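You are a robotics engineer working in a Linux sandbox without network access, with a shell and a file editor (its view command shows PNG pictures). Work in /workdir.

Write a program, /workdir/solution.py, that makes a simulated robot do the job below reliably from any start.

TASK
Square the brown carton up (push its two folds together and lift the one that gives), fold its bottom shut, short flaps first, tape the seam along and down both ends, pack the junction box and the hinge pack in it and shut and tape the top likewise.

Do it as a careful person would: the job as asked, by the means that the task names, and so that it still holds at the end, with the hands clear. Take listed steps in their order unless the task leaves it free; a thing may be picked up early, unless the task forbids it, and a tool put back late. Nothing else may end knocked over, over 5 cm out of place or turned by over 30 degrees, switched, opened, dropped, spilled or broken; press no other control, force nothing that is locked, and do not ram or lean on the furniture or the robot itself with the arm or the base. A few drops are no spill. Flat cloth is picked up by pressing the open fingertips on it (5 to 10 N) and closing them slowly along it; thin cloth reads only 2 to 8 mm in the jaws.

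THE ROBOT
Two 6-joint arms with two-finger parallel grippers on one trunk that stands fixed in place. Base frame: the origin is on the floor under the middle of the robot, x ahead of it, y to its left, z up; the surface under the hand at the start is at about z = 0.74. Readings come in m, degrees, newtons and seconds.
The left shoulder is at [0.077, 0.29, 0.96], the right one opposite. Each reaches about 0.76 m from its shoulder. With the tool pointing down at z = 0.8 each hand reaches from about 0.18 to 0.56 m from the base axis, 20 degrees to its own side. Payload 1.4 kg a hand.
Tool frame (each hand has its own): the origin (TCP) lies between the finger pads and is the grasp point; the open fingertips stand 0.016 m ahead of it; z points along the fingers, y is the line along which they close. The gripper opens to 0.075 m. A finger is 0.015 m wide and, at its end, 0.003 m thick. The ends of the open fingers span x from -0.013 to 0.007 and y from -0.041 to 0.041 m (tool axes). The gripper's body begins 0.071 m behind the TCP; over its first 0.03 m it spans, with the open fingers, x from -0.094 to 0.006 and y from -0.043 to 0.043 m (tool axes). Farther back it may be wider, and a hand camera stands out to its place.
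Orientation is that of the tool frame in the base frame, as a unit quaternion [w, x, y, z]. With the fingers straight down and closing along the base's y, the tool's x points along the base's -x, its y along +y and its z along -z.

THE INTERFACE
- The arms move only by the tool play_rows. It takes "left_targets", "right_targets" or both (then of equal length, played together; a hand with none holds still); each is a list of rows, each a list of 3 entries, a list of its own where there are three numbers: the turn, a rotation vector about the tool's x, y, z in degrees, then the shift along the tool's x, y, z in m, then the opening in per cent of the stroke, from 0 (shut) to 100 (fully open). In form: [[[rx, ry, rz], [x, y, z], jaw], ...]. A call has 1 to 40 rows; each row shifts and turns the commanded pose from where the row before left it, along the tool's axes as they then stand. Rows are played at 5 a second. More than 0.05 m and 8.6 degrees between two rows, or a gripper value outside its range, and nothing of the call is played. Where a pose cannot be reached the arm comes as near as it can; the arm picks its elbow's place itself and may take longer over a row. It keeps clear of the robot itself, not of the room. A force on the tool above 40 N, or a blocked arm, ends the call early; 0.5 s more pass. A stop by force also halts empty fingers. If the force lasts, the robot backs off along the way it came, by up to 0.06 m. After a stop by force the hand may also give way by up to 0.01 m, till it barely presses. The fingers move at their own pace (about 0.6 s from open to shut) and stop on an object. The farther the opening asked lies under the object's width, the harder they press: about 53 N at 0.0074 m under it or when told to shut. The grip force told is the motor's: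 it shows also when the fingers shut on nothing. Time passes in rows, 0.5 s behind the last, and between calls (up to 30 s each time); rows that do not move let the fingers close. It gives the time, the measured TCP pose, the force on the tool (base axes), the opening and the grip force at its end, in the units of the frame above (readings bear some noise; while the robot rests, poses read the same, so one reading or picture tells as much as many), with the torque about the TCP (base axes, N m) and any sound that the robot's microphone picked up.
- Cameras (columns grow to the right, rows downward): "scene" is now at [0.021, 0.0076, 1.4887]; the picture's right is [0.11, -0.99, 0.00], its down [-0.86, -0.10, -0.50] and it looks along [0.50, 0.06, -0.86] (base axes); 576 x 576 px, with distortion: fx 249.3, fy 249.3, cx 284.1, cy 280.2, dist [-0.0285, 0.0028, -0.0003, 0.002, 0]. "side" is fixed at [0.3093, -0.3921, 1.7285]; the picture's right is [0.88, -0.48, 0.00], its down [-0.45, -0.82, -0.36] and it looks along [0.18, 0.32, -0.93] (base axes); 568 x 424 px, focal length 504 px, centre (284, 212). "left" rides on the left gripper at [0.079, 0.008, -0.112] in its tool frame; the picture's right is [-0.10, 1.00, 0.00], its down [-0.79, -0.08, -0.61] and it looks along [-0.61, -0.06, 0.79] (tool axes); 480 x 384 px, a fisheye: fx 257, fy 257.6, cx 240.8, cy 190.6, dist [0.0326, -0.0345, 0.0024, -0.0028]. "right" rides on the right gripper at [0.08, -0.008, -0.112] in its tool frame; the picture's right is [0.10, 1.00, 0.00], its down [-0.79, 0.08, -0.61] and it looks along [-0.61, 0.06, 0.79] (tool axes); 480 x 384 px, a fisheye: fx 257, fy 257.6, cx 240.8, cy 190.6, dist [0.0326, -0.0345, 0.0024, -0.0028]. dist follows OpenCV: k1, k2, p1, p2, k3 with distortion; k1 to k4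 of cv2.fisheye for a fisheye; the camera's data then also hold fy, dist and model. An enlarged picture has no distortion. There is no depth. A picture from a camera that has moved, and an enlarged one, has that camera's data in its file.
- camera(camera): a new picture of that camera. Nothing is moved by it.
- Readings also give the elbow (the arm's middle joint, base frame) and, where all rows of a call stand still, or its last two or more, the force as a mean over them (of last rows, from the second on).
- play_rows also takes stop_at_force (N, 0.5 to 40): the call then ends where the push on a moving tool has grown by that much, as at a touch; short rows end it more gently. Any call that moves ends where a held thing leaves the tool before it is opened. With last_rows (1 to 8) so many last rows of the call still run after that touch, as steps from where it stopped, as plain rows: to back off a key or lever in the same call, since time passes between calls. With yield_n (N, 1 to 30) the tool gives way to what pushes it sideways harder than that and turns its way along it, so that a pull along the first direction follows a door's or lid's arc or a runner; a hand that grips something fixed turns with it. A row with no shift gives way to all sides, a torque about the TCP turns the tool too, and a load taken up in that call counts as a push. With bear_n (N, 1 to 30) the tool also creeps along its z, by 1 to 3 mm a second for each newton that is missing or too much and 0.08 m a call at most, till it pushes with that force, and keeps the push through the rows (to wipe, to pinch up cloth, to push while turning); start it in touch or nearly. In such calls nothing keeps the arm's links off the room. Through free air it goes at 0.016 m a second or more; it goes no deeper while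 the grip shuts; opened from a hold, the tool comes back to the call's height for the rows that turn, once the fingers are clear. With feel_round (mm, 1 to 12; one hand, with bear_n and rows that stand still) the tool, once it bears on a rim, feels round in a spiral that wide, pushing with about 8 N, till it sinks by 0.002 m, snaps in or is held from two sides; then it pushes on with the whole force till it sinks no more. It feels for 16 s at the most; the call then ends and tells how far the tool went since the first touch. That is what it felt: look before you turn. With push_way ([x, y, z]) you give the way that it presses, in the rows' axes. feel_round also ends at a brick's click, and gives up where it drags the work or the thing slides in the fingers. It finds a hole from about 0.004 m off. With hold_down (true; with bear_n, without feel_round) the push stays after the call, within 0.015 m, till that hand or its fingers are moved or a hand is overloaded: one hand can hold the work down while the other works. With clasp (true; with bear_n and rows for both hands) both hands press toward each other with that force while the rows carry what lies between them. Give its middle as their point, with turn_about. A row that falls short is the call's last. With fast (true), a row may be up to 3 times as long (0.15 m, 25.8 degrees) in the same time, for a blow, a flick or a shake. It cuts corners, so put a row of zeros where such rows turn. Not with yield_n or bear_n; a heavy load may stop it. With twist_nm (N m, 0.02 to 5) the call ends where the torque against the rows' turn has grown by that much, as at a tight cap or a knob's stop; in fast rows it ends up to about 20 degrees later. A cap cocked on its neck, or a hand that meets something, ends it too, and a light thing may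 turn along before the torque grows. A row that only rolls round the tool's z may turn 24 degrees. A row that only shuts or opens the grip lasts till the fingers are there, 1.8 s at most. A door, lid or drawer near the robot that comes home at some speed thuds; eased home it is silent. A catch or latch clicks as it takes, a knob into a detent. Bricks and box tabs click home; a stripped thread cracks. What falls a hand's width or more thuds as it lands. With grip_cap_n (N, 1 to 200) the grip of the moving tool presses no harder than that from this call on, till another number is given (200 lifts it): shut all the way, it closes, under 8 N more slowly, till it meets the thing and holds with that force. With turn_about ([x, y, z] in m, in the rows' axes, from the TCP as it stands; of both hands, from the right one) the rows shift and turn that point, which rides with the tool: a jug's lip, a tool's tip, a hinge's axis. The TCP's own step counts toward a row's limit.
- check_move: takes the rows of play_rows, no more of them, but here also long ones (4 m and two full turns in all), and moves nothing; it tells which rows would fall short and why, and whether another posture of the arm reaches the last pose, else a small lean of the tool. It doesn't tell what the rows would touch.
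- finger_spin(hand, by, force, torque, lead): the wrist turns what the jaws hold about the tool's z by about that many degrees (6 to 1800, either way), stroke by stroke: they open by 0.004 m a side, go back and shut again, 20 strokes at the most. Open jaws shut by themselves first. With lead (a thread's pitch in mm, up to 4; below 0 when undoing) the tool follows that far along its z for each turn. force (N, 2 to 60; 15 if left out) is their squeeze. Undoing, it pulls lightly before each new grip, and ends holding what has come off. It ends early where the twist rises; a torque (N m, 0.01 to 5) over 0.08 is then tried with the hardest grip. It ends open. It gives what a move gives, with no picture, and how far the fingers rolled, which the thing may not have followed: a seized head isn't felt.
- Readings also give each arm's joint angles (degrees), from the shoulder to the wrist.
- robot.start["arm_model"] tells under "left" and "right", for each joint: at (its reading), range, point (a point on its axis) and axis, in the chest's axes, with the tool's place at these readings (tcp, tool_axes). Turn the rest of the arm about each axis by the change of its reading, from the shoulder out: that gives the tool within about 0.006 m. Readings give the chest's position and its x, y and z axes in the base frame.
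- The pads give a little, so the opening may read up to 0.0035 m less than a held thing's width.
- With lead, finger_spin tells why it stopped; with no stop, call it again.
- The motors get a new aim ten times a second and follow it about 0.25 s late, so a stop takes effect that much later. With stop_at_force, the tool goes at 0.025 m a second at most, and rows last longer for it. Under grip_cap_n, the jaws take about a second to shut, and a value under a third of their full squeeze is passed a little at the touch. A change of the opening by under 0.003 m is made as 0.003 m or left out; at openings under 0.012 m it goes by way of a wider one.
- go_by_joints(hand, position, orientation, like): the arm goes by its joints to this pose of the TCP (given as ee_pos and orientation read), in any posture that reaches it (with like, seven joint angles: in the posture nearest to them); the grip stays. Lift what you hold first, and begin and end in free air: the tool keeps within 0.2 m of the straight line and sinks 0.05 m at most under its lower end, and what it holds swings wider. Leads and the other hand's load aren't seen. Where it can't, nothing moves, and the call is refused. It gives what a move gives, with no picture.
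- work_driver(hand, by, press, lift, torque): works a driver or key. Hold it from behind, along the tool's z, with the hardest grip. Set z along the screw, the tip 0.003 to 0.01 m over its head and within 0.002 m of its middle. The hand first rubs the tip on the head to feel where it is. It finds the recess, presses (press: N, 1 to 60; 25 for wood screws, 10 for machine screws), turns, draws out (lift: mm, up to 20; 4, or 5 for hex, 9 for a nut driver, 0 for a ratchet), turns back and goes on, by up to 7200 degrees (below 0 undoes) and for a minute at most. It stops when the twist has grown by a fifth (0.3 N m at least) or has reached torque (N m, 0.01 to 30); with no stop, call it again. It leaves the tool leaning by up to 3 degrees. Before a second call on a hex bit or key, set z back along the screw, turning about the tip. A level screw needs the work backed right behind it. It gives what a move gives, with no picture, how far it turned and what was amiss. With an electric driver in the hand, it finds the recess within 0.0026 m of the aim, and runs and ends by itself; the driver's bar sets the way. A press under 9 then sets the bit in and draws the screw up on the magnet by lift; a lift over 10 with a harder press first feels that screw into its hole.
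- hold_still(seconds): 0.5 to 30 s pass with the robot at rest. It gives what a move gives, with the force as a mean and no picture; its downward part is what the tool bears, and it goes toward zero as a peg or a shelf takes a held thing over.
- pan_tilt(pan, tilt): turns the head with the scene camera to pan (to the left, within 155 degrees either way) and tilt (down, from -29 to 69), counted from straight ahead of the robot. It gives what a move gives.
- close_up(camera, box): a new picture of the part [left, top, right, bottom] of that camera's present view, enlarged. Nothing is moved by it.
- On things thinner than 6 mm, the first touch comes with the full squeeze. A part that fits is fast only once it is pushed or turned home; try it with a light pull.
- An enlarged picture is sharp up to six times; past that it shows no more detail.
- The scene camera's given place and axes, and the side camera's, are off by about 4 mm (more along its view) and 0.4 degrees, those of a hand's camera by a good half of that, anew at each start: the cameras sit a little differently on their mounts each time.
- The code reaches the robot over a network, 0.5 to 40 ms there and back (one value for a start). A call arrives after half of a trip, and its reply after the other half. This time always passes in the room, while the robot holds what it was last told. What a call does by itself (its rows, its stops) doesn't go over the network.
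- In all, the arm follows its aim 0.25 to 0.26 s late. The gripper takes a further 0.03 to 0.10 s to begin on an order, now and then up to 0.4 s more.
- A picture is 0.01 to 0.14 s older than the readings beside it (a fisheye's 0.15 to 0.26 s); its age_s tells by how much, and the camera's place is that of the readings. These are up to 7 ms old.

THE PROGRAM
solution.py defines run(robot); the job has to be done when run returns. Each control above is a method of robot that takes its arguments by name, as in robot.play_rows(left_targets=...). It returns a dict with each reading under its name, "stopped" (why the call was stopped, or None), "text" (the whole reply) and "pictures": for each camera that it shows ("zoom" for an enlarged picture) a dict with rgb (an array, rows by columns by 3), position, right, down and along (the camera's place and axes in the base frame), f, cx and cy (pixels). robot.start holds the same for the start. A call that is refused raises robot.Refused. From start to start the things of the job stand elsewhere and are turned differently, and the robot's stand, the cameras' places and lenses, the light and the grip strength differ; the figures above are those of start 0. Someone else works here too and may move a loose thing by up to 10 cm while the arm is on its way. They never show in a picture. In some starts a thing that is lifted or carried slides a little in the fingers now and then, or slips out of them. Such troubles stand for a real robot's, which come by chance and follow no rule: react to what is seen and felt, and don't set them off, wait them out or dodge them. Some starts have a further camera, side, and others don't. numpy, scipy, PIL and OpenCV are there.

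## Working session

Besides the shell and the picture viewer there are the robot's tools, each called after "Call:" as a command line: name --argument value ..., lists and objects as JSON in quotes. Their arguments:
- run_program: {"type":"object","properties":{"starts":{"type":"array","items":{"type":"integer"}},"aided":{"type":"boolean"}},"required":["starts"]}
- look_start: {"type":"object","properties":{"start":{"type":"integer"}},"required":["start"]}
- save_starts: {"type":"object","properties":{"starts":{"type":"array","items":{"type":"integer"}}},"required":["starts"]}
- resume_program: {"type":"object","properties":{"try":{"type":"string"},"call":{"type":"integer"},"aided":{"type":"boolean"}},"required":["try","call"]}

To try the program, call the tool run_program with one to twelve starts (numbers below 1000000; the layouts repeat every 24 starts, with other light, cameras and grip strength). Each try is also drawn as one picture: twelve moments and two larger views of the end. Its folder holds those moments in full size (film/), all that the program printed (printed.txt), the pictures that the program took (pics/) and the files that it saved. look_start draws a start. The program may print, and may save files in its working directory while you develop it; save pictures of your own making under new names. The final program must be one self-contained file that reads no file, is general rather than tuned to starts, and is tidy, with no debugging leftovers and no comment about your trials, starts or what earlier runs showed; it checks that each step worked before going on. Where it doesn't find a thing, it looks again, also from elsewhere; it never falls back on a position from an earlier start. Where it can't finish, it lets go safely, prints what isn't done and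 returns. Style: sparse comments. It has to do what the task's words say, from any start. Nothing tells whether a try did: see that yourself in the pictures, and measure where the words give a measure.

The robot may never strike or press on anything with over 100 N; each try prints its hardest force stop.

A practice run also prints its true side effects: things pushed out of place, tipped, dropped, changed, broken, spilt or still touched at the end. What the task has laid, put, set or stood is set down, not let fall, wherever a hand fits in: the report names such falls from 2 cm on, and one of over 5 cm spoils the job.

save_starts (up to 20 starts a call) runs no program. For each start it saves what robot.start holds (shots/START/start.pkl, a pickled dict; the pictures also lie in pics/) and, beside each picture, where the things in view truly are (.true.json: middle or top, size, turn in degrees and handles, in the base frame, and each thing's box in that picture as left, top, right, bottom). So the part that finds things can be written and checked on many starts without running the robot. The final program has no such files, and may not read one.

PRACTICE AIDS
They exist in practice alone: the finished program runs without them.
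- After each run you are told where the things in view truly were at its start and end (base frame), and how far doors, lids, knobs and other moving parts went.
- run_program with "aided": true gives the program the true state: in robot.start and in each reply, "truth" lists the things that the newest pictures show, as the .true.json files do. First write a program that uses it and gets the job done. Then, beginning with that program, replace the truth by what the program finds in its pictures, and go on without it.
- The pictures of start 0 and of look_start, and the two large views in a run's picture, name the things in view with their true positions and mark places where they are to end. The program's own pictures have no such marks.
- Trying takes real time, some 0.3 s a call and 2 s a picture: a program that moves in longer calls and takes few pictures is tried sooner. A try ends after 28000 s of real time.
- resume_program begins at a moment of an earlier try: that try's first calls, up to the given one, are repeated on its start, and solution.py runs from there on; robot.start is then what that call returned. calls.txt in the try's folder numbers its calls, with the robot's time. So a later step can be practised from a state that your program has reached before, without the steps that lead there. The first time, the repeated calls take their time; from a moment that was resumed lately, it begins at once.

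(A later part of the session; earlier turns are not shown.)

Call:
run_program --starts '[123,3,99,102]' --aided true

```text
start 123: the program ran to its end; ended at 1061 s after 610 calls; force stops 0; side effects: none; picture: runs/144_start123/film.png
truly, at the start (base frame, m): brown carton middle [0.521, -0.123, 0.749], turned -80.0 degrees; junction box middle [0.492, 0.115, 0.768], turned 33.0 degrees; brown carton inside top [0.482, -0.13, 0.82], turned -80.0 degrees; hinge pack middle [0.594, 0.157, 0.764], turned -89.0 degrees; brown carton left bottom flap middle [0.44, -0.107, 0.755], turned to 0.0 degrees (shut 90.0, open 0.0); brown carton front bottom flap middle [0.441, -0.137, 0.749], turned to 0.0 degrees (shut 90.0, open 0.0); brown carton back bottom flap middle [0.466, -0.275, 0.757], turned to 0.0 degrees (shut 90.0, open 0.0); brown carton left wall middle [0.516, -0.093, 0.755], turned to 2.0 degrees (shut 90.0, open 0.0); brown carton back wall middle [0.546, -0.261, 0.757], turned to 178.0 degrees (shut 90.0, open 0.0); brown carton left top flap middle [0.592, -0.08, 0.755], turned to 0.0 degrees (shut 90.0, open 0.0); brown carton front top flap middle [0.601, -0.109, 0.749], turned to 0.0 degrees (shut 90.0, open 0.0); brown carton back top flap middle [0.626, -0.246, 0.757], turned to 0.0 degrees (shut 90.0, open 0.0)
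truly, at the end (base frame, m): brown carton middle [0.416, -0.025, 0.794], turned 78.0 degrees; junction box middle [0.442, -0.065, 0.775], turned 78.0 degrees; brown carton inside top [0.487, -0.04, 0.755], turned 78.0 degrees; hinge pack middle [0.518, -0.07, 0.77], turned 80.0 degrees
truly, parts that move: brown carton left bottom flap turns from 90 (shut) to 0 (open) degrees: 0 at the start, 0 to 102.7 on the way, 89.7 at the end; brown carton front bottom flap turns from 90 (shut) to 0 (open) degrees: 0 at the start, -0.1 to 90.4 on the way, 90 at the end; brown carton back bottom flap turns from 90 (shut) to 0 (open) degrees: 0 at the start, -38.5 to 90.4 on the way, 90 at the end; brown carton left wall turns from 90 (shut) to 0 (open) degrees: 2 at the start, 2 to 135 on the way, 88 at the end; brown carton back wall turns from 90 (shut) to 0 (open) degrees: 178 at the start, 45 to 178 on the way, 92 at the end; brown carton left top flap turns from 90 (shut) to 0 (open) degrees: 0 at the start, -2.4 to 104.4 on the way, 90 at the end; brown carton front top flap turns from 90 (shut) to 0 (open) degrees: 0 at the start, -4.9 to 90.4 on the way, 90.3 at the end; brown carton back top flap turns from 90 (shut) to 0 (open) degrees: 0 at the start, -2.3 to 90.4 on the way, 90.3 at the end

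start 3: the program ran to its end; ended at 1077 s after 609 calls; force stops 0; side effects: none; picture: runs/144_start3/film.png
truly, at the start (base frame, m): brown carton middle [0.521, -0.123, 0.734], turned -80.0 degrees; junction box middle [0.492, 0.115, 0.754], turned 33.0 degrees; brown carton inside top [0.482, -0.13, 0.806], turned -80.0 degrees; hinge pack middle [0.594, 0.157, 0.75], turned -89.0 degrees; brown carton back bottom flap middle [0.466, -0.275, 0.743], turned to 0.0 degrees (shut 90.0, open 0.0); red tape gun middle [0.563, -0.5, 0.762], turned -12.0 degrees; brown carton back wall middle [0.546, -0.261, 0.743], turned to 178.0 degrees (shut 90.0, open 0.0)
truly, at the end (base frame, m): brown carton middle [0.414, -0.028, 0.78], turned 78.0 degrees; junction box middle [0.441, -0.068, 0.761], turned 79.0 degrees; brown carton inside top [0.485, -0.043, 0.74], turned 78.0 degrees; hinge pack middle [0.518, -0.08, 0.757], turned 81.0 degrees
truly, parts that move: brown carton back bottom flap turns from 90 (shut) to 0 (open) degrees: 0 at the start, -40.3 to 90.4 on the way, 90 at the end; brown carton back wall turns from 90 (shut) to 0 (open) degrees: 178 at the start, 45 to 178 on the way, 92.5 at the end; brown carton front bottom flap turns from 90 (shut) to 0 (open) degrees: 0 at the start, -0.8 to 90.4 on the way, 90 at the end; brown carton left bottom flap turns from 90 (shut) to 0 (open) degrees: 0 at the start, 0 to 97.4 on the way, 89.7 at the end; brown carton back top flap turns from 90 (shut) to 0 (open) degrees: 0 at the start, -4.1 to 90.3 on the way, 90.3 at the end; brown carton left wall turns from 90 (shut) to 0 (open) degrees: 2 at the start, 2 to 135 on the way, 87.5 at the end; brown carton front top flap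 turns from 90 (shut) to 0 (open) degrees: 0 at the start, -4.5 to 90.4 on the way, 90.3 at the end; brown carton left top flap turns from 90 (shut) to 0 (open) degrees: 0 at the start, -2 to 100.7 on the way, 90 at the end

start 99: the program ran to its end; ended at 1059 s after 609 calls; force stops 0; side effects: none; picture: runs/144_start99/film.png
truly, at the start (base frame, m): brown carton middle [0.521, -0.123, 0.732], turned -80.0 degrees; junction box middle [0.492, 0.115, 0.752], turned 33.0 degrees; brown carton inside top [0.482, -0.13, 0.804], turned -80.0 degrees; hinge pack middle [0.594, 0.157, 0.748], turned -89.0 degrees; brown carton left bottom flap middle [0.44, -0.107, 0.739], turned to 0.0 degrees (shut 90.0, open 0.0); brown carton front bottom flap middle [0.441, -0.137, 0.732], turned to 0.0 degrees (shut 90.0, open 0.0); brown carton back bottom flap middle [0.466, -0.275, 0.741], turned to 0.0 degrees (shut 90.0, open 0.0); brown carton left wall middle [0.516, -0.093, 0.739], turned to 2.0 degrees (shut 90.0, open 0.0); brown carton back wall middle [0.546, -0.261, 0.741], turned to 178.0 degrees (shut 90.0, open 0.0); brown carton left top flap middle [0.592, -0.08, 0.739], turned to 0.0 degrees (shut 90.0, open 0.0); brown carton front top flap middle [0.601, -0.109, 0.732], turned to 0.0 degrees (shut 90.0, open 0.0); brown carton back top flap middle [0.626, -0.246, 0.741], turned to 0.0 degrees (shut 90.0, open 0.0); red tape gun middle [0.562, -0.5, 0.76], turned -12.0 degrees
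truly, at the end (base frame, m): brown carton middle [0.417, -0.026, 0.778], turned 77.0 degrees; junction box middle [0.442, -0.068, 0.759], turned 76.0 degrees; brown carton inside top [0.487, -0.043, 0.738], turned 77.0 degrees; hinge pack middle [0.52, -0.079, 0.755], turned 81.0 degrees
truly, parts that move: brown carton left bottom flap turns from 90 (shut) to 0 (open) degrees: 0 at the start, 0 to 97.1 on the way, 89.7 at the end; brown carton front bottom flap turns from 90 (shut) to 0 (open) degrees: 0 at the start, -0.6 to 90.4 on the way, 90 at the end; brown carton back bottom flap turns from 90 (shut) to 0 (open) degrees: 0 at the start, -39.4 to 90.4 on the way, 90 at the end; brown carton left wall turns from 90 (shut) to 0 (open) degrees: 2 at the start, 2 to 135 on the way, 87.5 at the end; brown carton back wall turns from 90 (shut) to 0 (open) degrees: 178 at the start, 45 to 178 on the way, 92.5 at the end; brown carton left top flap turns from 90 (shut) to 0 (open) degrees: 0 at the start, -2 to 107.7 on the way, 90 at the end; brown carton front top flap turns from 90 (shut) to 0 (open) degrees: 0 at the start, -4.7 to 90.4 on the way, 90.3 at the end; brown carton back top flap turns from 90 (shut) to 0 (open) degrees: 0 at the start, -5.5 to 90.4 on the way, 90.3 at the end

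start 102: the program ran to its end; ended at 1115 s after 618 calls; force stops 0; side effects: none; picture: runs/144_start102/film.png
truly, at the start (base frame, m): brown carton middle [0.535, -0.228, 0.745], turned -124.0 degrees; junction box middle [0.564, -0.003, 0.764], turned -119.0 degrees; brown carton inside top [0.502, -0.206, 0.816], turned -124.0 degrees; hinge pack middle [0.673, -0.049, 0.76], turned -93.0 degrees; brown carton back bottom flap middle [0.389, -0.299, 0.753], turned to 0.0 degrees (shut 90.0, open 0.0); brown carton right bottom flap middle [0.376, -0.326, 0.747], turned to -0.0 degrees (shut 90.0, open 0.0); brown carton back wall middle [0.457, -0.344, 0.753], turned to 178.0 degrees (shut 90.0, open 0.0); brown carton front bottom flap middle [0.467, -0.183, 0.745], turned to 0.0 degrees (shut 90.0, open 0.0); brown carton left bottom flap middle [0.487, -0.16, 0.751], turned to 0.0 degrees (shut 90.0, open 0.0); brown carton left wall middle [0.551, -0.202, 0.751], turned to 2.0 degrees (shut 90.0, open 0.0); brown carton back top flap middle [0.525, -0.389, 0.753], turned to 0.0 degrees (shut 90.0, open 0.0); brown carton front top flap middle [0.602, -0.272, 0.745], turned to 0.0 degrees (shut 90.0, open 0.0); brown carton left top flap middle [0.616, -0.245, 0.751], turned to 0.0 degrees (shut 90.0, open 0.0)
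truly, at the end (base frame, m): brown carton middle [0.429, -0.021, 0.79], turned 69.0 degrees; junction box middle [0.446, -0.058, 0.771], turned 69.0 degrees; brown carton inside top [0.496, -0.047, 0.751], turned 69.0 degrees; hinge pack middle [0.525, -0.094, 0.767], turned 69.0 degrees
truly, parts that move: brown carton back bottom flap turns from 90 (shut) to 0 (open) degrees: 0 at the start, -24.4 to 90.4 on the way, 90 at the end; brown carton right bottom flap turns from 90 (shut) to 0 (open) degrees: -0 at the start, -0.1 to 154 on the way, 89.7 at the end; brown carton back wall turns from 90 (shut) to 0 (open) degrees: 178 at the start, 45 to 178 on the way, 91.8 at the end; brown carton front bottom flap turns from 90 (shut) to 0 (open) degrees: 0 at the start, 0 to 90.4 on the way, 90 at the end; brown carton left bottom flap turns from 90 (shut) to 0 (open) degrees: 0 at the start, 0 to 97.9 on the way, 89.7 at the end; brown carton left wall turns from 90 (shut) to 0 (open) degrees: 2 at the start, 2 to 135 on the way, 88.2 at the end; brown carton back top flap turns from 90 (shut) to 0 (open) degrees: 0 at the start, -3.7 to 90.4 on the way, 90.3 at the end; brown carton front top flap turns from 90 (shut) to 0 (open) degrees: 0 at the start, -6.9 to 90.4 on the way, 90.3 at the end
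```

```bash
cd /workdir && for d in runs/144*; do echo $d; grep -E "DONE|HALT|!!| table " $d/out.txt | cut -c1-130; grep -m1 "see" $d/out.txt | cut -c1-80; done; grep -E "table|hook|rubbed|pinch|!!" runs/127_start114/out.txt | head -42 | cut -c1-140; python3 tools/final.py && cp solution.py final_145.py && wc solution.py
```

```text
runs/144_start102
DONE find the things 43 50
102 table 44 2.3 K482,-189,817 ypr-97,0,0 a2 L8,21,-72 F-2,1,15 o0 R52,-101,-51 F-11,2,17 o74
DONE square the carton 129 259
DONE shut and tape the bottom 336 596
!! route left 2.3 -1
DONE turn the carton over 369 675
DONE pack the goods 407 756
!! again carton 0.82638305
DONE shut and tape the top 615 1108
[44] see [ 0.5 -0.281] -123 err [ 4 5 -6] [0 0 1] a 2/2 f [0 0 0 0]/[0 0 0 0]
runs/144_start123
DONE find the things 43 50
90 table 44 0.7 K492,-144,821 ypr-84,0,0 a2 L10,18,-68 F-1,0,14 o0 R52,-102,-48 F-11,0,17 o75
DONE square the carton 117 212
DONE shut and tape the bottom 325 543
!! route left 2.0 0
DONE turn the carton over 358 624
DONE pack the goods 396 704
!! again carton 0.75985676
!! route left 4.5 -1
DONE shut and tape the top 607 1054
[44] see [ 0.533 -0.188] -80 err [ 0 4 -2] [0 0 0] a 2/2 f [0 0 0 0]/[0 0 0 0]
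runs/144_start3
DONE find the things 43 50
90 table 44 -1.0 K493,-145,806 ypr-82,0,0 a2 L13,17,-67 F-1,0,14 o0 R53,-105,-49 F-8,0,14 o75
DONE square the carton 117 216
DONE shut and tape the bottom 325 558
DONE turn the carton over 358 639
DONE pack the goods 396 719
DONE shut and tape the top 606 1070
[44] see [ 0.53 -0.188] -80 err [-3 4 0] [0 0 0] a 2/2 f [0 0 0 0]/[0 0 0 0]
runs/144_start99
DONE find the things 43 50
90 table 44 -1.8 K492,-143,804 ypr-84,0,0 a2 L9,19,-66 F-1,1,15 o0 R54,-104,-49 F-10,-1,18 o75
DONE square the carton 117 213
DONE shut and tape the bottom 325 548
!! route left 1.9 0
DONE turn the carton over 358 627
DONE pack the goods 396 707
!! route left 3.2 0
!! att left 0.38
!! att right 0.37
DONE shut and tape the top 606 1052
[44] see [ 0.532 -0.188] -80 err [-1 4 1] [0 0 0] a 2/2 f [0 0 0 0]/[0 0 0 0]
83 table 32 4.0 K418,-108,812 ypr-91,0,0 a2 L8,24,-64 F0,1,17 o0 R55,-91,-53 F-6,0,15 o75
85 hook -114 1.6 R51,-78,-47 F-2,-1,2 o75
86 hook -112 0.7 R49,-76,-48 F-4,-2,2 o75
87 hook -111 0.8 R49,-75,-48 F-4,-1,0 o75
88 hook -111 1.0 R49,-75,-48 F-6,1,0 o75
89 rubbed K420,-110,813 ypr-90,0,-1 a2 f0,0,-17,0,1,0,-1,-1 R50,-72,-25 F-4,1,-6 o75
91 pinch K432,-111,814 ypr-88,0,-3 a2 f0,0,-33,0,3,0,-2,-2 R49,-96,-27 F4,0,-8 o3
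!! stopped stopped in row 5 (right hand): the held thing left the tool; the commanded pose is now the measured one
!! recover stopped in row 5 (right hand):
115 table 32 3.7 K420,-109,812 ypr-93,0,0 a2 f0,0,-13,0,1,0,0,-1 L10,25,-65 F-3,0,17 o0 R54,-88,-54 F-8,2,18 o75
117 hook -113 -0.1 R51,-72,-49 F-2,-1,2 o75
118 hook -108 2.3 R48,-68,-46 F-1,-1,-1 o75
119 hook -106 3.1 R47,-66,-45 F-3,-1,1 o75
120 hook -105 2.1 R47,-65,-46 F-4,-1,2 o75
121 rubbed f0,0,-34,0,1,0,-1,-1 R48,-55,-20 F-3,1,-7 o75
123 pinch K423,-113,815 ypr-92,0,-3 a2 f0,0,-53,0,3,0,-3,-2 R48,-69,-24 F6,2,-9 o3
146 pinch K482,-37,845 ypr-89,0,-20 a89 f0,0,-27,0,2,1,-1,-1 R25,-94,95 F-3,-1,-1 o0
!! recover the flap is not in the hand
156 pinch K502,-33,854 ypr-95,0,-27 a86 R0,-82,84 F-3,-1,0 o0
!! recover the flap is not in the hand
166 pinch K504,-22,846 ypr-93,0,-21 a81 f1,0,-26,0,2,1,-1,-1 R40,-94,91 F-3,-1,-1 o0
!! recover the flap is not in the hand
176 pinch K515,-23,852 ypr-96,0,-25 a80 f1,0,-30,0,2,1,-1,-1 R11,-83,86 F-4,-1,-1 o0
!! recover the flap is not in the hand
1953 lines; (120, 141) (140, 42) (160, 0) (180, 0) semicolons []
undefined set()
unknown attrs set()
  1952  13514 102619 solution.py
```

Call:
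run_program --starts '[180,181,182,183,184,185,186,187,188,189,190,191]' --aided false

```text
start 180: the program ran to its end; ended at 1206 s after 703 calls; force stops 0; side effects: none; picture: runs/145_start180/film.png
truly, at the start (base frame, m): junction box middle [0.508, 0.024, 0.765], turned -85.0 degrees; brown carton inside top [0.506, -0.158, 0.818], turned -120.0 degrees; hinge pack middle [0.652, 0.102, 0.761], turned 86.0 degrees; brown carton back bottom flap middle [0.401, -0.259, 0.755], turned to 0.0 degrees (shut 90.0, open 0.0); brown carton right bottom flap middle [0.389, -0.287, 0.748], turned to -0.0 degrees (shut 90.0, open 0.0); brown carton back wall middle [0.471, -0.299, 0.755], turned to 178.0 degrees (shut 90.0, open 0.0); brown carton front bottom flap middle [0.47, -0.137, 0.746], turned to 0.0 degrees (shut 90.0, open 0.0); brown carton left bottom flap middle [0.488, -0.113, 0.752], turned to 0.0 degrees (shut 90.0, open 0.0); brown carton back top flap middle [0.542, -0.339, 0.755], turned to 0.0 degrees (shut 90.0, open 0.0); brown carton left wall middle [0.555, -0.151, 0.752], turned to 2.0 degrees (shut 90.0, open 0.0); brown carton front top flap middle [0.611, -0.217, 0.746], turned to 0.0 degrees (shut 90.0, open 0.0); brown carton left top flap middle [0.623, -0.189, 0.752], turned to 0.0 degrees (shut 90.0, open 0.0); red tape gun middle [0.512, -0.5, 0.773], turned 1.0 degrees
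truly, at the end (base frame, m): brown carton middle [0.407, -0.027, 0.792], turned 83.0 degrees; junction box middle [0.437, -0.071, 0.772], turned 82.0 degrees; brown carton inside top [0.478, -0.035, 0.752], turned 83.0 degrees; hinge pack middle [0.51, -0.073, 0.768], turned -94.0 degrees
truly, parts that move: brown carton back bottom flap turns from 90 (shut) to 0 (open) degrees: 0 at the start, -37.2 to 90.4 on the way, 90 at the end; brown carton right bottom flap turns from 90 (shut) to 0 (open) degrees: -0 at the start, -0.1 to 153.3 on the way, 89.7 at the end; brown carton back wall turns from 90 (shut) to 0 (open) degrees: 178 at the start, 45 to 178 on the way, 90.5 at the end; brown carton front bottom flap turns from 90 (shut) to 0 (open) degrees: 0 at the start, -0.3 to 90.4 on the way, 90 at the end; brown carton left bottom flap turns from 90 (shut) to 0 (open) degrees: 0 at the start, 0 to 106.1 on the way, 89.7 at the end; brown carton back top flap turns from 90 (shut) to 0 (open) degrees: 0 at the start, -3.7 to 90.3 on the way, 90.3 at the end; brown carton left wall turns from 90 (shut) to 0 (open) degrees: 2 at the start, 2 to 135 on the way, 89.5 at the end; brown carton front top flap turns from 90 (shut) to 0 (open) degrees: 0 at the start, -5.7 to 90.4 on the way, 90.3 at the end

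start 181: the program ran to its end; ended at 1039 s after 604 calls; force stops 0; side effects: none; picture: runs/145_start181/film.png
truly, at the start (base frame, m): brown carton middle [0.512, -0.172, 0.732], turned -68.0 degrees; junction box middle [0.407, 0.082, 0.752], turned -131.0 degrees; brown carton inside top [0.475, -0.187, 0.804], turned -68.0 degrees; hinge pack middle [0.587, 0.084, 0.748], turned -113.0 degrees; red tape gun middle [0.523, -0.526, 0.76], turned -8.0 degrees; brown carton back bottom flap middle [0.489, -0.332, 0.741], turned to 0.0 degrees (shut 90.0, open 0.0); brown carton front bottom flap middle [0.437, -0.202, 0.732], turned to 0.0 degrees (shut 90.0, open 0.0)
truly, at the end (base frame, m): brown carton middle [0.396, -0.024, 0.778], turned 73.0 degrees; junction box middle [0.419, -0.068, 0.759], turned -109.0 degrees; brown carton inside top [0.465, -0.045, 0.738], turned 73.0 degrees; hinge pack middle [0.491, -0.086, 0.755], turned -105.0 degrees
truly, parts that move: brown carton back bottom flap turns from 90 (shut) to 0 (open) degrees: 0 at the start, -38.9 to 90.4 on the way, 90 at the end; brown carton front bottom flap turns from 90 (shut) to 0 (open) degrees: 0 at the start, 0 to 90.3 on the way, 90 at the end; brown carton left bottom flap turns from 90 (shut) to 0 (open) degrees: 0 at the start, 0 to 99.7 on the way, 89.7 at the end; brown carton back wall turns from 90 (shut) to 0 (open) degrees: 178 at the start, 45 to 178 on the way, 92.7 at the end; brown carton left wall turns from 90 (shut) to 0 (open) degrees: 2 at the start, 2 to 135 on the way, 87.3 at the end; brown carton back top flap turns from 90 (shut) to 0 (open) degrees: 0 at the start, -11.7 to 90.3 on the way, 90.3 at the end; brown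 carton front top flap turns from 90 (shut) to 0 (open) degrees: 0 at the start, -5 to 90.4 on the way, 90.3 at the end; brown carton left top flap turns from 90 (shut) to 0 (open) degrees: 0 at the start, -2.1 to 100.8 on the way, 90 at the end

start 182: the program ran to its end; ended at 1051 s after 611 calls; force stops 0; side effects: none; picture: runs/145_start182/film.png
truly, at the start (base frame, m): brown carton middle [0.482, -0.132, 0.748], turned -112.0 degrees; junction box middle [0.366, 0.198, 0.767], turned -108.0 degrees; brown carton inside top [0.445, -0.116, 0.82], turned -112.0 degrees; hinge pack middle [0.49, 0.199, 0.763], turned 26.0 degrees; brown carton right bottom flap middle [0.345, -0.259, 0.751], turned to -0.0 degrees (shut 90.0, open 0.0); brown carton right wall middle [0.417, -0.289, 0.751], turned to 2.0 degrees (shut 90.0, open 0.0); brown carton back bottom flap middle [0.353, -0.23, 0.757], turned to 0.0 degrees (shut 90.0, open 0.0); brown carton back wall middle [0.428, -0.261, 0.757], turned to 178.0 degrees (shut 90.0, open 0.0); red tape gun middle [0.524, -0.459, 0.775], turned 20.0 degrees; brown carton back top flap middle [0.504, -0.292, 0.757], turned to 0.0 degrees (shut 90.0, open 0.0)
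truly, at the end (base frame, m): brown carton middle [0.403, -0.019, 0.794], turned 67.0 degrees; junction box middle [0.421, -0.063, 0.774], turned 65.0 degrees; brown carton inside top [0.469, -0.048, 0.754], turned 67.0 degrees; hinge pack middle [0.488, -0.098, 0.77], turned 68.0 degrees
truly, parts that move: brown carton right bottom flap turns from 90 (shut) to 0 (open) degrees: -0 at the start, -0 to 152 on the way, 89.7 at the end; brown carton right wall turns from 90 (shut) to 0 (open) degrees: 2 at the start, 2 to 135 on the way, 88 at the end; brown carton back bottom flap turns from 90 (shut) to 0 (open) degrees: 0 at the start, -39.5 to 90.4 on the way, 90 at the end; brown carton back wall turns from 90 (shut) to 0 (open) degrees: 178 at the start, 45 to 178 on the way, 92 at the end; brown carton back top flap turns from 90 (shut) to 0 (open) degrees: 0 at the start, -4 to 90.3 on the way, 90.3 at the end; brown carton front top flap turns from 90 (shut) to 0 (open) degrees: 0 at the start, -4.8 to 90.4 on the way, 90.3 at the end; brown carton left wall turns from 90 (shut) to 0 (open) degrees: 2 at the start, 2 to 135 on the way, 88 at the end; brown carton front bottom flap turns from 90 (shut) to 0 (open) degrees: 0 at the start, -0.1 to 90.3 on the way, 90 at the end

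start 183: the program ran to its end; ended at 1035 s after 607 calls; force stops 0; side effects: none; picture: runs/145_start183/film.png
truly, at the start (base frame, m): brown carton middle [0.457, -0.243, 0.739], turned -87.0 degrees; junction box middle [0.48, 0.024, 0.758], turned 64.0 degrees; brown carton inside top [0.417, -0.245, 0.81], turned -87.0 degrees; hinge pack middle [0.594, 0.037, 0.754], turned 145.0 degrees; brown carton back bottom flap middle [0.384, -0.387, 0.747], turned to 0.0 degrees (shut 90.0, open 0.0); brown carton front bottom flap middle [0.376, -0.248, 0.739], turned to 0.0 degrees (shut 90.0, open 0.0); brown carton left bottom flap middle [0.378, -0.217, 0.745], turned to 0.0 degrees (shut 90.0, open 0.0); brown carton back wall middle [0.465, -0.382, 0.747], turned to 178.0 degrees (shut 90.0, open 0.0); brown carton left wall middle [0.455, -0.213, 0.745], turned to 2.0 degrees (shut 90.0, open 0.0); brown carton back top flap middle [0.546, -0.378, 0.747], turned to 0.0 degrees (shut 90.0, open 0.0); brown carton front top flap middle [0.538, -0.238, 0.739], turned to 0.0 degrees (shut 90.0, open 0.0); brown carton left top flap middle [0.532, -0.208, 0.745], turned to 0.0 degrees (shut 90.0, open 0.0); red tape gun middle [0.436, -0.6, 0.766], turned -13.0 degrees
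truly, at the end (base frame, m): brown carton middle [0.4, -0.022, 0.784], turned 79.0 degrees; junction box middle [0.425, -0.051, 0.764], turned -101.0 degrees; brown carton inside top [0.471, -0.036, 0.745], turned 79.0 degrees; hinge pack middle [0.501, -0.084, 0.761], turned -100.0 degrees; red tape gun middle [0.445, -0.616, 0.766], turned -14.0 degrees
truly, parts that move: brown carton back bottom flap turns from 90 (shut) to 0 (open) degrees: 0 at the start, -40.7 to 90.4 on the way, 90 at the end; brown carton front bottom flap turns from 90 (shut) to 0 (open) degrees: 0 at the start, -0.6 to 90.3 on the way, 90 at the end; brown carton left bottom flap turns from 90 (shut) to 0 (open) degrees: 0 at the start, 0 to 95.7 on the way, 89.7 at the end; brown carton back wall turns from 90 (shut) to 0 (open) degrees: 178 at the start, 45 to 178 on the way, 91.2 at the end; brown carton left wall turns from 90 (shut) to 0 (open) degrees: 2 at the start, 2 to 135 on the way, 88.8 at the end; brown carton back top flap turns from 90 (shut) to 0 (open) degrees: 0 at the start, -4.2 to 90.3 on the way, 90.3 at the end; brown carton front top flap turns from 90 (shut) to 0 (open) degrees: 0 at the start, -6.8 to 90.4 on the way, 90.3 at the end; brown carton left top flap turns from 90 (shut) to 0 (open) degrees: 0 at the start, -3.4 to 96 on the way, 90 at the end

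start 184: the program ran to its end; ended at 1064 s after 607 calls; force stops 0; side effects: none; picture: runs/145_start184/film.png
truly, at the start (base frame, m): brown carton middle [0.519, -0.291, 0.75], turned -68.0 degrees; junction box middle [0.544, -0.055, 0.769], turned 119.0 degrees; brown carton inside top [0.482, -0.306, 0.821], turned -68.0 degrees; hinge pack middle [0.698, -0.039, 0.765], turned 114.0 degrees; brown carton left bottom flap middle [0.436, -0.292, 0.756], turned to 0.0 degrees (shut 90.0, open 0.0); brown carton front bottom flap middle [0.444, -0.322, 0.75], turned to 0.0 degrees (shut 90.0, open 0.0); brown carton left wall middle [0.508, -0.263, 0.756], turned to 2.0 degrees (shut 90.0, open 0.0); brown carton back bottom flap middle [0.496, -0.451, 0.758], turned to 0.0 degrees (shut 90.0, open 0.0); brown carton left top flap middle [0.58, -0.234, 0.756], turned to 0.0 degrees (shut 90.0, open 0.0); brown carton front top flap middle [0.595, -0.261, 0.75], turned to 0.0 degrees (shut 90.0, open 0.0); brown carton back wall middle [0.571, -0.421, 0.758], turned to 178.0 degrees (shut 90.0, open 0.0)
truly, at the end (base frame, m): brown carton middle [0.437, -0.011, 0.795], turned 72.0 degrees; junction box middle [0.459, -0.042, 0.775], turned -106.0 degrees; brown carton inside top [0.505, -0.033, 0.756], turned 72.0 degrees; hinge pack middle [0.53, -0.059, 0.771], turned -106.0 degrees
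truly, parts that move: brown carton left bottom flap turns from 90 (shut) to 0 (open) degrees: 0 at the start, 0 to 101.8 on the way, 89.7 at the end; brown carton front bottom flap turns from 90 (shut) to 0 (open) degrees: 0 at the start, -0.6 to 90.4 on the way, 90 at the end; brown carton left wall turns from 90 (shut) to 0 (open) degrees: 2 at the start, 2 to 135 on the way, 88 at the end; brown carton back bottom flap turns from 90 (shut) to 0 (open) degrees: 0 at the start, -34 to 90.4 on the way, 90 at the end; brown carton left top flap turns from 90 (shut) to 0 (open) degrees: 0 at the start, -2.6 to 99.9 on the way, 90 at the end; brown carton front top flap turns from 90 (shut) to 0 (open) degrees: 0 at the start, -6.5 to 90.4 on the way, 90.3 at the end; brown carton back wall turns from 90 (shut) to 0 (open) degrees: 178 at the start, 45 to 178 on the way, 92 at the end; brown carton back top flap turns from 90 (shut) to 0 (open) degrees: 0 at the start, -2.6 to 90.3 on the way, 90.3 at the end

start 185: the program ran to its end; ended at 1052 s after 611 calls; force stops 0; side effects: none; picture: runs/145_start185/film.png
truly, at the start (base frame, m): brown carton middle [0.544, -0.249, 0.733], turned -88.0 degrees; junction box middle [0.481, 0.046, 0.752], turned 65.0 degrees; brown carton inside top [0.505, -0.25, 0.805], turned -88.0 degrees; hinge pack middle [0.619, 0.069, 0.748], turned 31.0 degrees; brown carton front bottom flap middle [0.463, -0.252, 0.733], turned to 0.0 degrees (shut 90.0, open 0.0); brown carton left bottom flap middle [0.466, -0.221, 0.739], turned to 0.0 degrees (shut 90.0, open 0.0); brown carton back bottom flap middle [0.467, -0.391, 0.742], turned to 0.0 degrees (shut 90.0, open 0.0); brown carton left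 wall middle [0.543, -0.219, 0.739], turned to 2.0 degrees (shut 90.0, open 0.0); brown carton back wall middle [0.549, -0.389, 0.742], turned to 178.0 degrees (shut 90.0, open 0.0); brown carton left top flap middle [0.621, -0.216, 0.739], turned to 0.0 degrees (shut 90.0, open 0.0); brown carton front top flap middle [0.625, -0.246, 0.733], turned to 0.0 degrees (shut 90.0, open 0.0); brown carton back top flap middle [0.63, -0.386, 0.742], turned to 0.0 degrees (shut 90.0, open 0.0); red tape gun middle [0.545, -0.605, 0.76], turned 24.0 degrees
truly, at the end (base frame, m): brown carton middle [0.422, -0.025, 0.778], turned 69.0 degrees; junction box middle [0.444, -0.062, 0.759], turned 67.0 degrees; brown carton inside top [0.489, -0.051, 0.739], turned 69.0 degrees; hinge pack middle [0.512, -0.097, 0.755], turned 70.0 degrees
truly, parts that move: brown carton front bottom flap turns from 90 (shut) to 0 (open) degrees: 0 at the start, 0 to 90.4 on the way, 90 at the end; brown carton left bottom flap turns from 90 (shut) to 0 (open) degrees: 0 at the start, 0 to 100.3 on the way, 89.7 at the end; brown carton back bottom flap turns from 90 (shut) to 0 (open) degrees: 0 at the start, -35.8 to 90.4 on the way, 90 at the end; brown carton left wall turns from 90 (shut) to 0 (open) degrees: 2 at the start, 2 to 135 on the way, 88.3 at the end; brown carton back wall turns from 90 (shut) to 0 (open) degrees: 178 at the start, 45 to 178 on the way, 91.7 at the end; brown carton left top flap turns from 90 (shut) to 0 (open) degrees: 0 at the start, -2.1 to 107.8 on the way, 90 at the end; brown carton front top flap turns from 90 (shut) to 0 (open) degrees: 0 at the start, -4.7 to 90.3 on the way, 90.3 at the end; brown carton back top flap turns from 90 (shut)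 to 0 (open) degrees: 0 at the start, -1.4 to 90.3 on the way, 90.3 at the end

start 186: the program ran to its end; ended at 1079 s after 640 calls; force stops 0; side effects: none; picture: runs/145_start186/film.png
truly, at the start (base frame, m): brown carton middle [0.486, -0.175, 0.737], turned -71.0 degrees; junction box middle [0.468, 0.012, 0.756], turned 3.0 degrees; brown carton inside top [0.449, -0.188, 0.808], turned -71.0 degrees; hinge pack middle [0.617, 0.016, 0.752], turned 113.0 degrees; brown carton back bottom flap middle [0.454, -0.333, 0.746], turned to 0.0 degrees (shut 90.0, open 0.0); brown carton front bottom flap middle [0.409, -0.201, 0.737], turned to 0.0 degrees (shut 90.0, open 0.0); brown carton left bottom flap middle [0.403, -0.171, 0.743], turned to 0.0 degrees (shut 90.0, open 0.0); brown carton back wall middle [0.531, -0.307, 0.746], turned to 178.0 degrees (shut 90.0, open 0.0); brown carton left wall middle [0.476, -0.146, 0.743], turned to 2.0 degrees (shut 90.0, open 0.0); brown carton back top flap middle [0.608, -0.281, 0.746], turned to 0.0 degrees (shut 90.0, open 0.0); red tape gun middle [0.453, -0.563, 0.764], turned 1.0 degrees; brown carton front top flap middle [0.563, -0.148, 0.737], turned to 0.0 degrees (shut 90.0, open 0.0); brown carton left top flap middle [0.55, -0.121, 0.743], turned to 0.0 degrees (shut 90.0, open 0.0); leaflet middle [0.794, -0.279, 0.868], turned -95.0 degrees
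truly, at the end (base frame, m): brown carton middle [0.389, -0.024, 0.782], turned 75.0 degrees; junction box middle [0.412, -0.067, 0.763], turned 73.0 degrees; brown carton inside top [0.458, -0.043, 0.743], turned 75.0 degrees; hinge pack middle [0.489, -0.086, 0.759], turned -104.0 degrees
truly, parts that move: brown carton back bottom flap turns from 90 (shut) to 0 (open) degrees: 0 at the start, -27.4 to 90.4 on the way, 90 at the end; brown carton front bottom flap turns from 90 (shut) to 0 (open) degrees: 0 at the start, 0 to 90.4 on the way, 90 at the end; brown carton left bottom flap turns from 90 (shut) to 0 (open) degrees: 0 at the start, 0 to 105 on the way, 89.7 at the end; brown carton back wall turns from 90 (shut) to 0 (open) degrees: 178 at the start, 45 to 178 on the way, 91.6 at the end; brown carton left wall turns from 90 (shut) to 0 (open) degrees: 2 at the start, 2 to 135 on the way, 88.4 at the end; brown carton back top flap turns from 90 (shut) to 0 (open) degrees: 0 at the start, -13.8 to 90.3 on the way, 90.3 at the end; brown carton front top flap turns from 90 (shut) to 0 (open) degrees: 0 at the start, -5 to 90.4 on the way, 90.3 at the end; brown carton left top flap turns from 90 (shut) to 0 (open) degrees: 0 at the start, -3.7 to 105.6 on the way, 90 at the end

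start 187: the program ran to its end; ended at 927 s after 510 calls; force stops 0; side effects: none; picture: runs/145_start187/film.png
truly, at the start (base frame, m): brown carton middle [0.398, -0.022, 0.739], turned -95.0 degrees; junction box middle [0.356, 0.209, 0.758], turned -91.0 degrees; brown carton inside top [0.359, -0.019, 0.811], turned -95.0 degrees; hinge pack middle [0.478, 0.175, 0.754], turned 53.0 degrees; red tape gun middle [0.489, -0.459, 0.766], turned 30.0 degrees; brown carton left bottom flap middle [0.323, 0.014, 0.746], turned to 0.0 degrees (shut 90.0, open 0.0); brown carton left wall middle [0.401, 0.008, 0.746], turned to 2.0 degrees (shut 90.0, open 0.0); brown carton left top flap middle [0.478, 0.002, 0.746], turned to 0.0 degrees (shut 90.0, open 0.0); brown carton front bottom flap middle [0.317, -0.016, 0.739], turned to 0.0 degrees (shut 90.0, open 0.0); brown carton front top flap middle [0.479, -0.029, 0.739], turned to 0.0 degrees (shut 90.0, open 0.0); brown carton right wall middle [0.385, -0.192, 0.742], turned to 2.0 degrees (shut 90.0, open 0.0); brown carton right bottom flap middle [0.308, -0.186, 0.742], turned to -0.0 degrees (shut 90.0, open 0.0); brown carton right top flap middle [0.462, -0.198, 0.742], turned to -0.0 degrees (shut 90.0, open 0.0); brown carton back wall middle [0.387, -0.162, 0.748], turned to 178.0 degrees (shut 90.0, open 0.0); brown carton back bottom flap middle [0.306, -0.155, 0.748], turned to 0.0 degrees (shut 90.0, open 0.0); brown carton back top flap middle [0.468, -0.168, 0.748], turned to 0.0 degrees (shut 90.0, open 0.0)
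truly, at the end (base frame, m): brown carton middle [0.515, -0.032, 0.785], turned -103.0 degrees; junction box middle [0.491, 0.012, 0.766], turned -104.0 degrees; brown carton inside top [0.446, -0.016, 0.745], turned -103.0 degrees; hinge pack middle [0.419, 0.035, 0.762], turned -101.0 degrees
truly, parts that move: brown carton left bottom flap turns from 90 (shut) to 0 (open) degrees: 0 at the start, 0 to 99.6 on the way, 89.7 at the end; brown carton left wall turns from 90 (shut) to 0 (open) degrees: 2 at the start, 2 to 135 on the way, 88.5 at the end; brown carton left top flap turns from 90 (shut) to 0 (open) degrees: 0 at the start, -4.3 to 102.5 on the way, 88 at the end; brown carton front bottom flap turns from 90 (shut) to 0 (open) degrees: 0 at the start, -0.1 to 90.4 on the way, 90 at the end; brown carton front top flap turns from 90 (shut) to 0 (open) degrees: 0 at the start, -4.5 to 90.3 on the way, 52.3 at the end; brown carton right wall turns from 90 (shut) to 0 (open) degrees: 2 at the start, 2 to 135 on the way, 88.5 at the end; brown carton right bottom flap turns from 90 (shut) to 0 (open) degrees: -0 at the start, -0.1 to 153.9 on the way, 89.7 at the end; brown carton right top flap turns from 90 (shut) to 0 (open) degrees: -0 at the start, -0 to 152.4 on the way, 89.9 at the end
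Stopped because the arm keeps meeting something. Not done: shut and tape the top.

start 188: the program ran to its end; ended at 1078 s after 626 calls; force stops 0; side effects: none; picture: runs/145_start188/film.png
truly, at the start (base frame, m): junction box middle [0.504, 0.087, 0.752], turned 63.0 degrees; brown carton inside top [0.514, -0.112, 0.805], turned -121.0 degrees; hinge pack middle [0.679, 0.094, 0.748], turned -127.0 degrees; brown carton back bottom flap middle [0.407, -0.211, 0.742], turned to 0.0 degrees (shut 90.0, open 0.0); brown carton right bottom flap middle [0.395, -0.239, 0.735], turned to -0.0 degrees (shut 90.0, open 0.0); brown carton back wall middle [0.477, -0.252, 0.742], turned to 178.0 degrees (shut 90.0, open 0.0); brown carton front bottom flap middle [0.478, -0.091, 0.733], turned to 0.0 degrees (shut 90.0, open 0.0); brown carton back top flap middle [0.547, -0.294, 0.742], turned to 0.0 degrees (shut 90.0, open 0.0); brown carton left bottom flap middle [0.496, -0.067, 0.739], turned to 0.0 degrees (shut 90.0, open 0.0); brown carton left wall middle [0.563, -0.106, 0.739], turned to 2.0 degrees (shut 90.0, open 0.0); brown carton front top flap middle [0.618, -0.173, 0.733], turned to 0.0 degrees (shut 90.0, open 0.0); brown carton left top flap middle [0.63, -0.145, 0.739], turned to 0.0 degrees (shut 90.0, open 0.0); red tape gun middle [0.451, -0.544, 0.76], turned -14.0 degrees
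truly, at the end (base frame, m): brown carton middle [0.397, -0.016, 0.779], turned 76.0 degrees; junction box middle [0.421, -0.059, 0.759], turned -105.0 degrees; brown carton inside top [0.466, -0.033, 0.739], turned 76.0 degrees; hinge pack middle [0.493, -0.078, 0.755], turned -102.0 degrees; red tape gun middle [0.457, -0.561, 0.76], turned -14.0 degrees
truly, parts that move: brown carton back bottom flap turns from 90 (shut) to 0 (open) degrees: 0 at the start, -24 to 90.4 on the way, 90 at the end; brown carton right bottom flap turns from 90 (shut) to 0 (open) degrees: -0 at the start, -0.1 to 153 on the way, 89.7 at the end; brown carton back wall turns from 90 (shut) to 0 (open) degrees: 178 at the start, 45 to 178 on the way, 91.9 at the end; brown carton front bottom flap turns from 90 (shut) to 0 (open) degrees: 0 at the start, 0 to 90.4 on the way, 90 at the end; brown carton back top flap turns from 90 (shut) to 0 (open) degrees: 0 at the start, -3.3 to 90.3 on the way, 90.3 at the end; brown carton left bottom flap turns from 90 (shut) to 0 (open) degrees: 0 at the start, 0 to 101.2 on the way, 89.7 at the end; brown carton left wall turns from 90 (shut) to 0 (open) degrees: 2 at the start, 2 to 135 on the way, 88.1 at the end; brown carton front top flap turns from 90 (shut) to 0 (open) degrees: 0 at the start, -1.9 to 90.4 on the way, 90.3 at the end

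start 189: the program ran to its end; ended at 825 s after 465 calls; force stops 0; side effects: none; picture: runs/145_start189/film.png
truly, at the start (base frame, m): brown carton middle [0.468, -0.126, 0.738], turned -122.0 degrees; junction box middle [0.389, 0.088, 0.757], turned 1.0 degrees; brown carton inside top [0.434, -0.105, 0.81], turned -122.0 degrees; hinge pack middle [0.529, 0.103, 0.753], turned 95.0 degrees; brown carton back bottom flap middle [0.324, -0.201, 0.747], turned to 0.0 degrees (shut 90.0, open 0.0); brown carton right bottom flap middle [0.312, -0.229, 0.741], turned to -0.0 degrees (shut 90.0, open 0.0); brown carton back wall middle [0.393, -0.244, 0.747], turned to 178.0 degrees (shut 90.0, open 0.0); brown carton back top flap middle [0.462, -0.287, 0.747], turned to 0.0 degrees (shut 90.0, open 0.0); brown carton front bottom flap middle [0.399, -0.082, 0.738], turned to 0.0 degrees (shut 90.0, open 0.0); brown carton left bottom flap middle [0.418, -0.059, 0.745], turned to 0.0 degrees (shut 90.0, open 0.0); brown carton left wall middle [0.484, -0.1, 0.745], turned to 2.0 degrees (shut 90.0, open 0.0); brown carton front top flap middle [0.537, -0.169, 0.738], turned to 0.0 degrees (shut 90.0, open 0.0); brown carton left top flap middle [0.549, -0.141, 0.745], turned to 0.0 degrees (shut 90.0, open 0.0); leaflet middle [0.721, -0.146, 0.869], turned -93.0 degrees; red tape gun middle [0.495, -0.563, 0.765], turned -24.0 degrees
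truly, at the end (base frame, m): brown carton middle [0.51, -0.076, 0.853], turned 65.0 degrees; junction box middle [0.51, 0.286, 0.757], turned -3.0 degrees; brown carton inside top [0.446, -0.045, 0.893], turned 65.0 degrees; hinge pack middle [0.58, 0.149, 0.753], turned 164.0 degrees
truly, parts that move: brown carton back bottom flap turns from 90 (shut) to 0 (open) degrees: 0 at the start, -31.9 to 90.4 on the way, 90.3 at the end; brown carton right bottom flap turns from 90 (shut) to 0 (open) degrees: -0 at the start, -0.1 to 153.3 on the way, 90.1 at the end; brown carton back wall turns from 90 (shut) to 0 (open) degrees: 178 at the start, 45 to 178 on the way, 91 at the end; brown carton back top flap turns from 90 (shut) to 0 (open) degrees: 0 at the start, -2 to 3.5 on the way, 0.5 at the end; brown carton front bottom flap turns from 90 (shut) to 0 (open) degrees: 0 at the start, -0.1 to 90.3 on the way, 90.3 at the end; brown carton left bottom flap turns from 90 (shut) to 0 (open) degrees: 0 at the start, 0 to 103.1 on the way, 90 at the end; brown carton left wall turns from 90 (shut) to 0 (open) degrees: 2 at the start, 2 to 135 on the way, 89 at the end; brown carton front top flap turns from 90 (shut) to 0 (open) degrees: 0 at the start, -1.9 to 3.7 on the way, 0.5 at the end
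Stopped because the tape gun cannot be put back. Not done: shut and tape the bottom, turn the carton over, pack the goods, shut and tape the top.

start 190: the program ran to its end; ended at 1071 s after 613 calls; force stops 0; side effects: none; picture: runs/145_start190/film.png
truly, at the start (base frame, m): brown carton middle [0.423, -0.138, 0.742], turned -38.0 degrees; junction box middle [0.473, 0.183, 0.762], turned 28.0 degrees; brown carton inside top [0.399, -0.169, 0.814], turned -38.0 degrees; hinge pack middle [0.608, 0.173, 0.758], turned -123.0 degrees; brown carton left bottom flap middle [0.352, -0.181, 0.749], turned to 0.0 degrees (shut 90.0, open 0.0); brown carton left wall middle [0.399, -0.119, 0.749], turned to 2.0 degrees (shut 90.0, open 0.0); brown carton front bottom flap middle [0.373, -0.202, 0.742], turned to 0.0 degrees (shut 90.0, open 0.0); brown carton left top flap middle [0.447, -0.058, 0.749], turned to 0.0 degrees (shut 90.0, open 0.0); brown carton front top flap middle [0.473, -0.074, 0.742], turned to 0.0 degrees (shut 90.0, open 0.0); brown carton back bottom flap middle [0.484, -0.288, 0.751], turned to 0.0 degrees (shut 90.0, open 0.0); brown carton back wall middle [0.533, -0.224, 0.751], turned to 178.0 degrees (shut 90.0, open 0.0); brown carton back top flap middle [0.583, -0.159, 0.751], turned to 0.0 degrees (shut 90.0, open 0.0); red tape gun middle [0.412, -0.466, 0.77], turned 1.0 degrees
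truly, at the end (base frame, m): brown carton middle [0.406, -0.011, 0.788], turned 68.0 degrees; junction box middle [0.424, -0.06, 0.769], turned 66.0 degrees; brown carton inside top [0.473, -0.038, 0.748], turned 68.0 degrees; hinge pack middle [0.496, -0.091, 0.765], turned -107.0 degrees; red tape gun middle [0.421, -0.478, 0.77], turned 0.0 degrees
truly, parts that move: brown carton left bottom flap turns from 90 (shut) to 0 (open) degrees: 0 at the start, 0 to 103.3 on the way, 89.7 at the end; brown carton left wall turns from 90 (shut) to 0 (open) degrees: 2 at the start, 2 to 135 on the way, 89.6 at the end; brown carton front bottom flap turns from 90 (shut) to 0 (open) degrees: 0 at the start, 0 to 90.3 on the way, 90 at the end; brown carton left top flap turns from 90 (shut) to 0 (open) degrees: 0 at the start, -2 to 107.5 on the way, 90 at the end; brown carton front top flap turns from 90 (shut) to 0 (open) degrees: 0 at the start, -4.3 to 90.4 on the way, 90.3 at the end; brown carton back bottom flap turns from 90 (shut) to 0 (open) degrees: 0 at the start, -37.8 to 90.4 on the way, 90 at the end; brown carton back wall turns from 90 (shut) to 0 (open) degrees: 178 at the start, 45 to 178 on the way, 90.4 at the end; brown carton back top flap turns from 90 (shut) to 0 (open) degrees: 0 at the start, -4.6 to 90.4 on the way, 90.3 at the end

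start 191: the program ran to its end; ended at 1102 s after 639 calls; force stops 0; side effects: none; picture: runs/145_start191/film.png
truly, at the start (base frame, m): brown carton middle [0.444, -0.166, 0.733], turned -75.0 degrees; junction box middle [0.509, 0.003, 0.752], turned -160.0 degrees; brown carton inside top [0.405, -0.176, 0.804], turned -75.0 degrees; hinge pack middle [0.618, -0.035, 0.748], turned -118.0 degrees; brown carton left bottom flap middle [0.361, -0.157, 0.739], turned to 0.0 degrees (shut 90.0, open 0.0); brown carton front bottom flap middle [0.365, -0.187, 0.733], turned to 0.0 degrees (shut 90.0, open 0.0); brown carton left wall middle [0.436, -0.137, 0.739], turned to 2.0 degrees (shut 90.0, open 0.0); brown carton back bottom flap middle [0.401, -0.322, 0.742], turned to 0.0 degrees (shut 90.0, open 0.0); brown carton back wall middle [0.479, -0.301, 0.742], turned to 178.0 degrees (shut 90.0, open 0.0); brown carton left top flap middle [0.511, -0.117, 0.739], turned to 0.0 degrees (shut 90.0, open 0.0); brown carton front top flap middle [0.522, -0.145, 0.733], turned to 0.0 degrees (shut 90.0, open 0.0); brown carton back top flap middle [0.558, -0.281, 0.742], turned to 0.0 degrees (shut 90.0, open 0.0)
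truly, at the end (base frame, m): brown carton middle [0.397, -0.028, 0.778], turned 76.0 degrees; junction box middle [0.419, -0.058, 0.759], turned -104.0 degrees; brown carton inside top [0.466, -0.046, 0.739], turned 76.0 degrees; hinge pack middle [0.493, -0.095, 0.755], turned 78.0 degrees; red tape gun middle [0.367, -0.668, 0.76], turned 8.0 degrees
truly, parts that move: brown carton left bottom flap turns from 90 (shut) to 0 (open) degrees: 0 at the start, 0 to 99.4 on the way, 89.7 at the end; brown carton front bottom flap turns from 90 (shut) to 0 (open) degrees: 0 at the start, -0.2 to 90.4 on the way, 90 at the end; brown carton left wall turns from 90 (shut) to 0 (open) degrees: 2 at the start, 2 to 135 on the way, 88.3 at the end; brown carton back bottom flap turns from 90 (shut) to 0 (open) degrees: 0 at the start, -28.2 to 90.4 on the way, 90 at the end; brown carton back wall turns from 90 (shut) to 0 (open) degrees: 178 at the start, 45 to 178 on the way, 91.7 at the end; brown carton left top flap turns from 90 (shut) to 0 (open) degrees: 0 at the start, -3.4 to 104.7 on the way, 90 at the end; brown carton front top flap turns from 90 (shut) to 0 (open) degrees: 0 at the start, -6.3 to 90.4 on the way, 90.3 at the end; brown carton back top flap turns from 90 (shut) to 0 (open) degrees: 0 at the start, -7.8 to 90.3 on the way, 90.3 at the end
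```

```bash
cd /workdir && for n in 187 189; do cat runs/145_start$n/printed.txt | tail -3; grep -n go_by_joints runs/145_start$n/calls.txt | awk '{printf "%s ", $1}'; echo; ls runs/145_start$n/pics | tail -12 | tr '\n' ' '; echo; done; cat tools/ends.py; cat tools/mont.py
```

```text
Stopped because the arm keeps meeting something. Not done: shut and tape the top.
459:459 460:460 471:471 472:472 481:481 482:482 487:487 488:488 493:493 494:494 503:503 504:504 
516_zoom.json 516_zoom.png 518_zoom.json 518_zoom.png 519_zoom.json 519_zoom.png 530_zoom.json 530_zoom.png 542_zoom.json 542_zoom.png 553_zoom.json 553_zoom.png 
Stopped because the tape gun cannot be put back. Not done: shut and tape the bottom, turn the carton over, pack the goods, shut and tape the top.
68:68 69:69 328:328 
476_zoom.json 476_zoom.png 479_right.json 479_right.png 488_zoom.json 488_zoom.png 490_right.json 490_right.png 500_zoom.json 500_zoom.png 502_right.json 502_right.png 
import sys, glob, re, cv2, numpy as np, os
ims=[]
for d in sorted(glob.glob(f'/workdir/runs/{sys.argv[1]}_start*')):
    z=sorted(glob.glob(d+'/pics/*zoom*.png')+glob.glob(d+'/pics/*zoom*.jpg'),key=lambda f:int(re.match(r'\d+',os.path.basename(f)).group()))
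    im=cv2.resize(cv2.imread(z[-1]),(440,440)); cv2.putText(im,d.split('start')[1],(5,25),0,0.8,(0,0,255),2); ims.append(im)
    print(d, open(d+'/printed.txt').read().strip()[:200])
while len(ims)%4: ims.append(ims[0]*0)
cv2.imwrite('/workdir/v/a.png',np.vstack([np.hstack(ims[i:i+4]) for i in range(0,len(ims),4)]))
import sys
from PIL import Image, ImageDraw
def mont(files,out,cols=3,h=420):
    ims=[]
    for f in files:
        im=Image.open(f).convert('RGB') if isinstance(f,str) else f
        im=im.resize((int(im.width*h/im.height),h),Image.LANCZOS)
        if isinstance(f,str): ImageDraw.Draw(im).text((3,3),'/'.join(f.split('/')[-3:]).replace('pics/','').replace('.png',''),fill=(255,255,0))
        ims.append(im)
    w=max(i.width for i in ims); rows=(len(ims)+cols-1)//cols
    M=Image.new('RGB',(w*min(cols,len(ims)),h*rows))
    for k,i in enumerate(ims): M.paste(i,((k%cols)*w,(k//cols)*h))
    M.save(out)
if __name__=='__main__':
    mont(sys.argv[4:],sys.argv[1],int(sys.argv[2]),int(sys.argv[3]))
```

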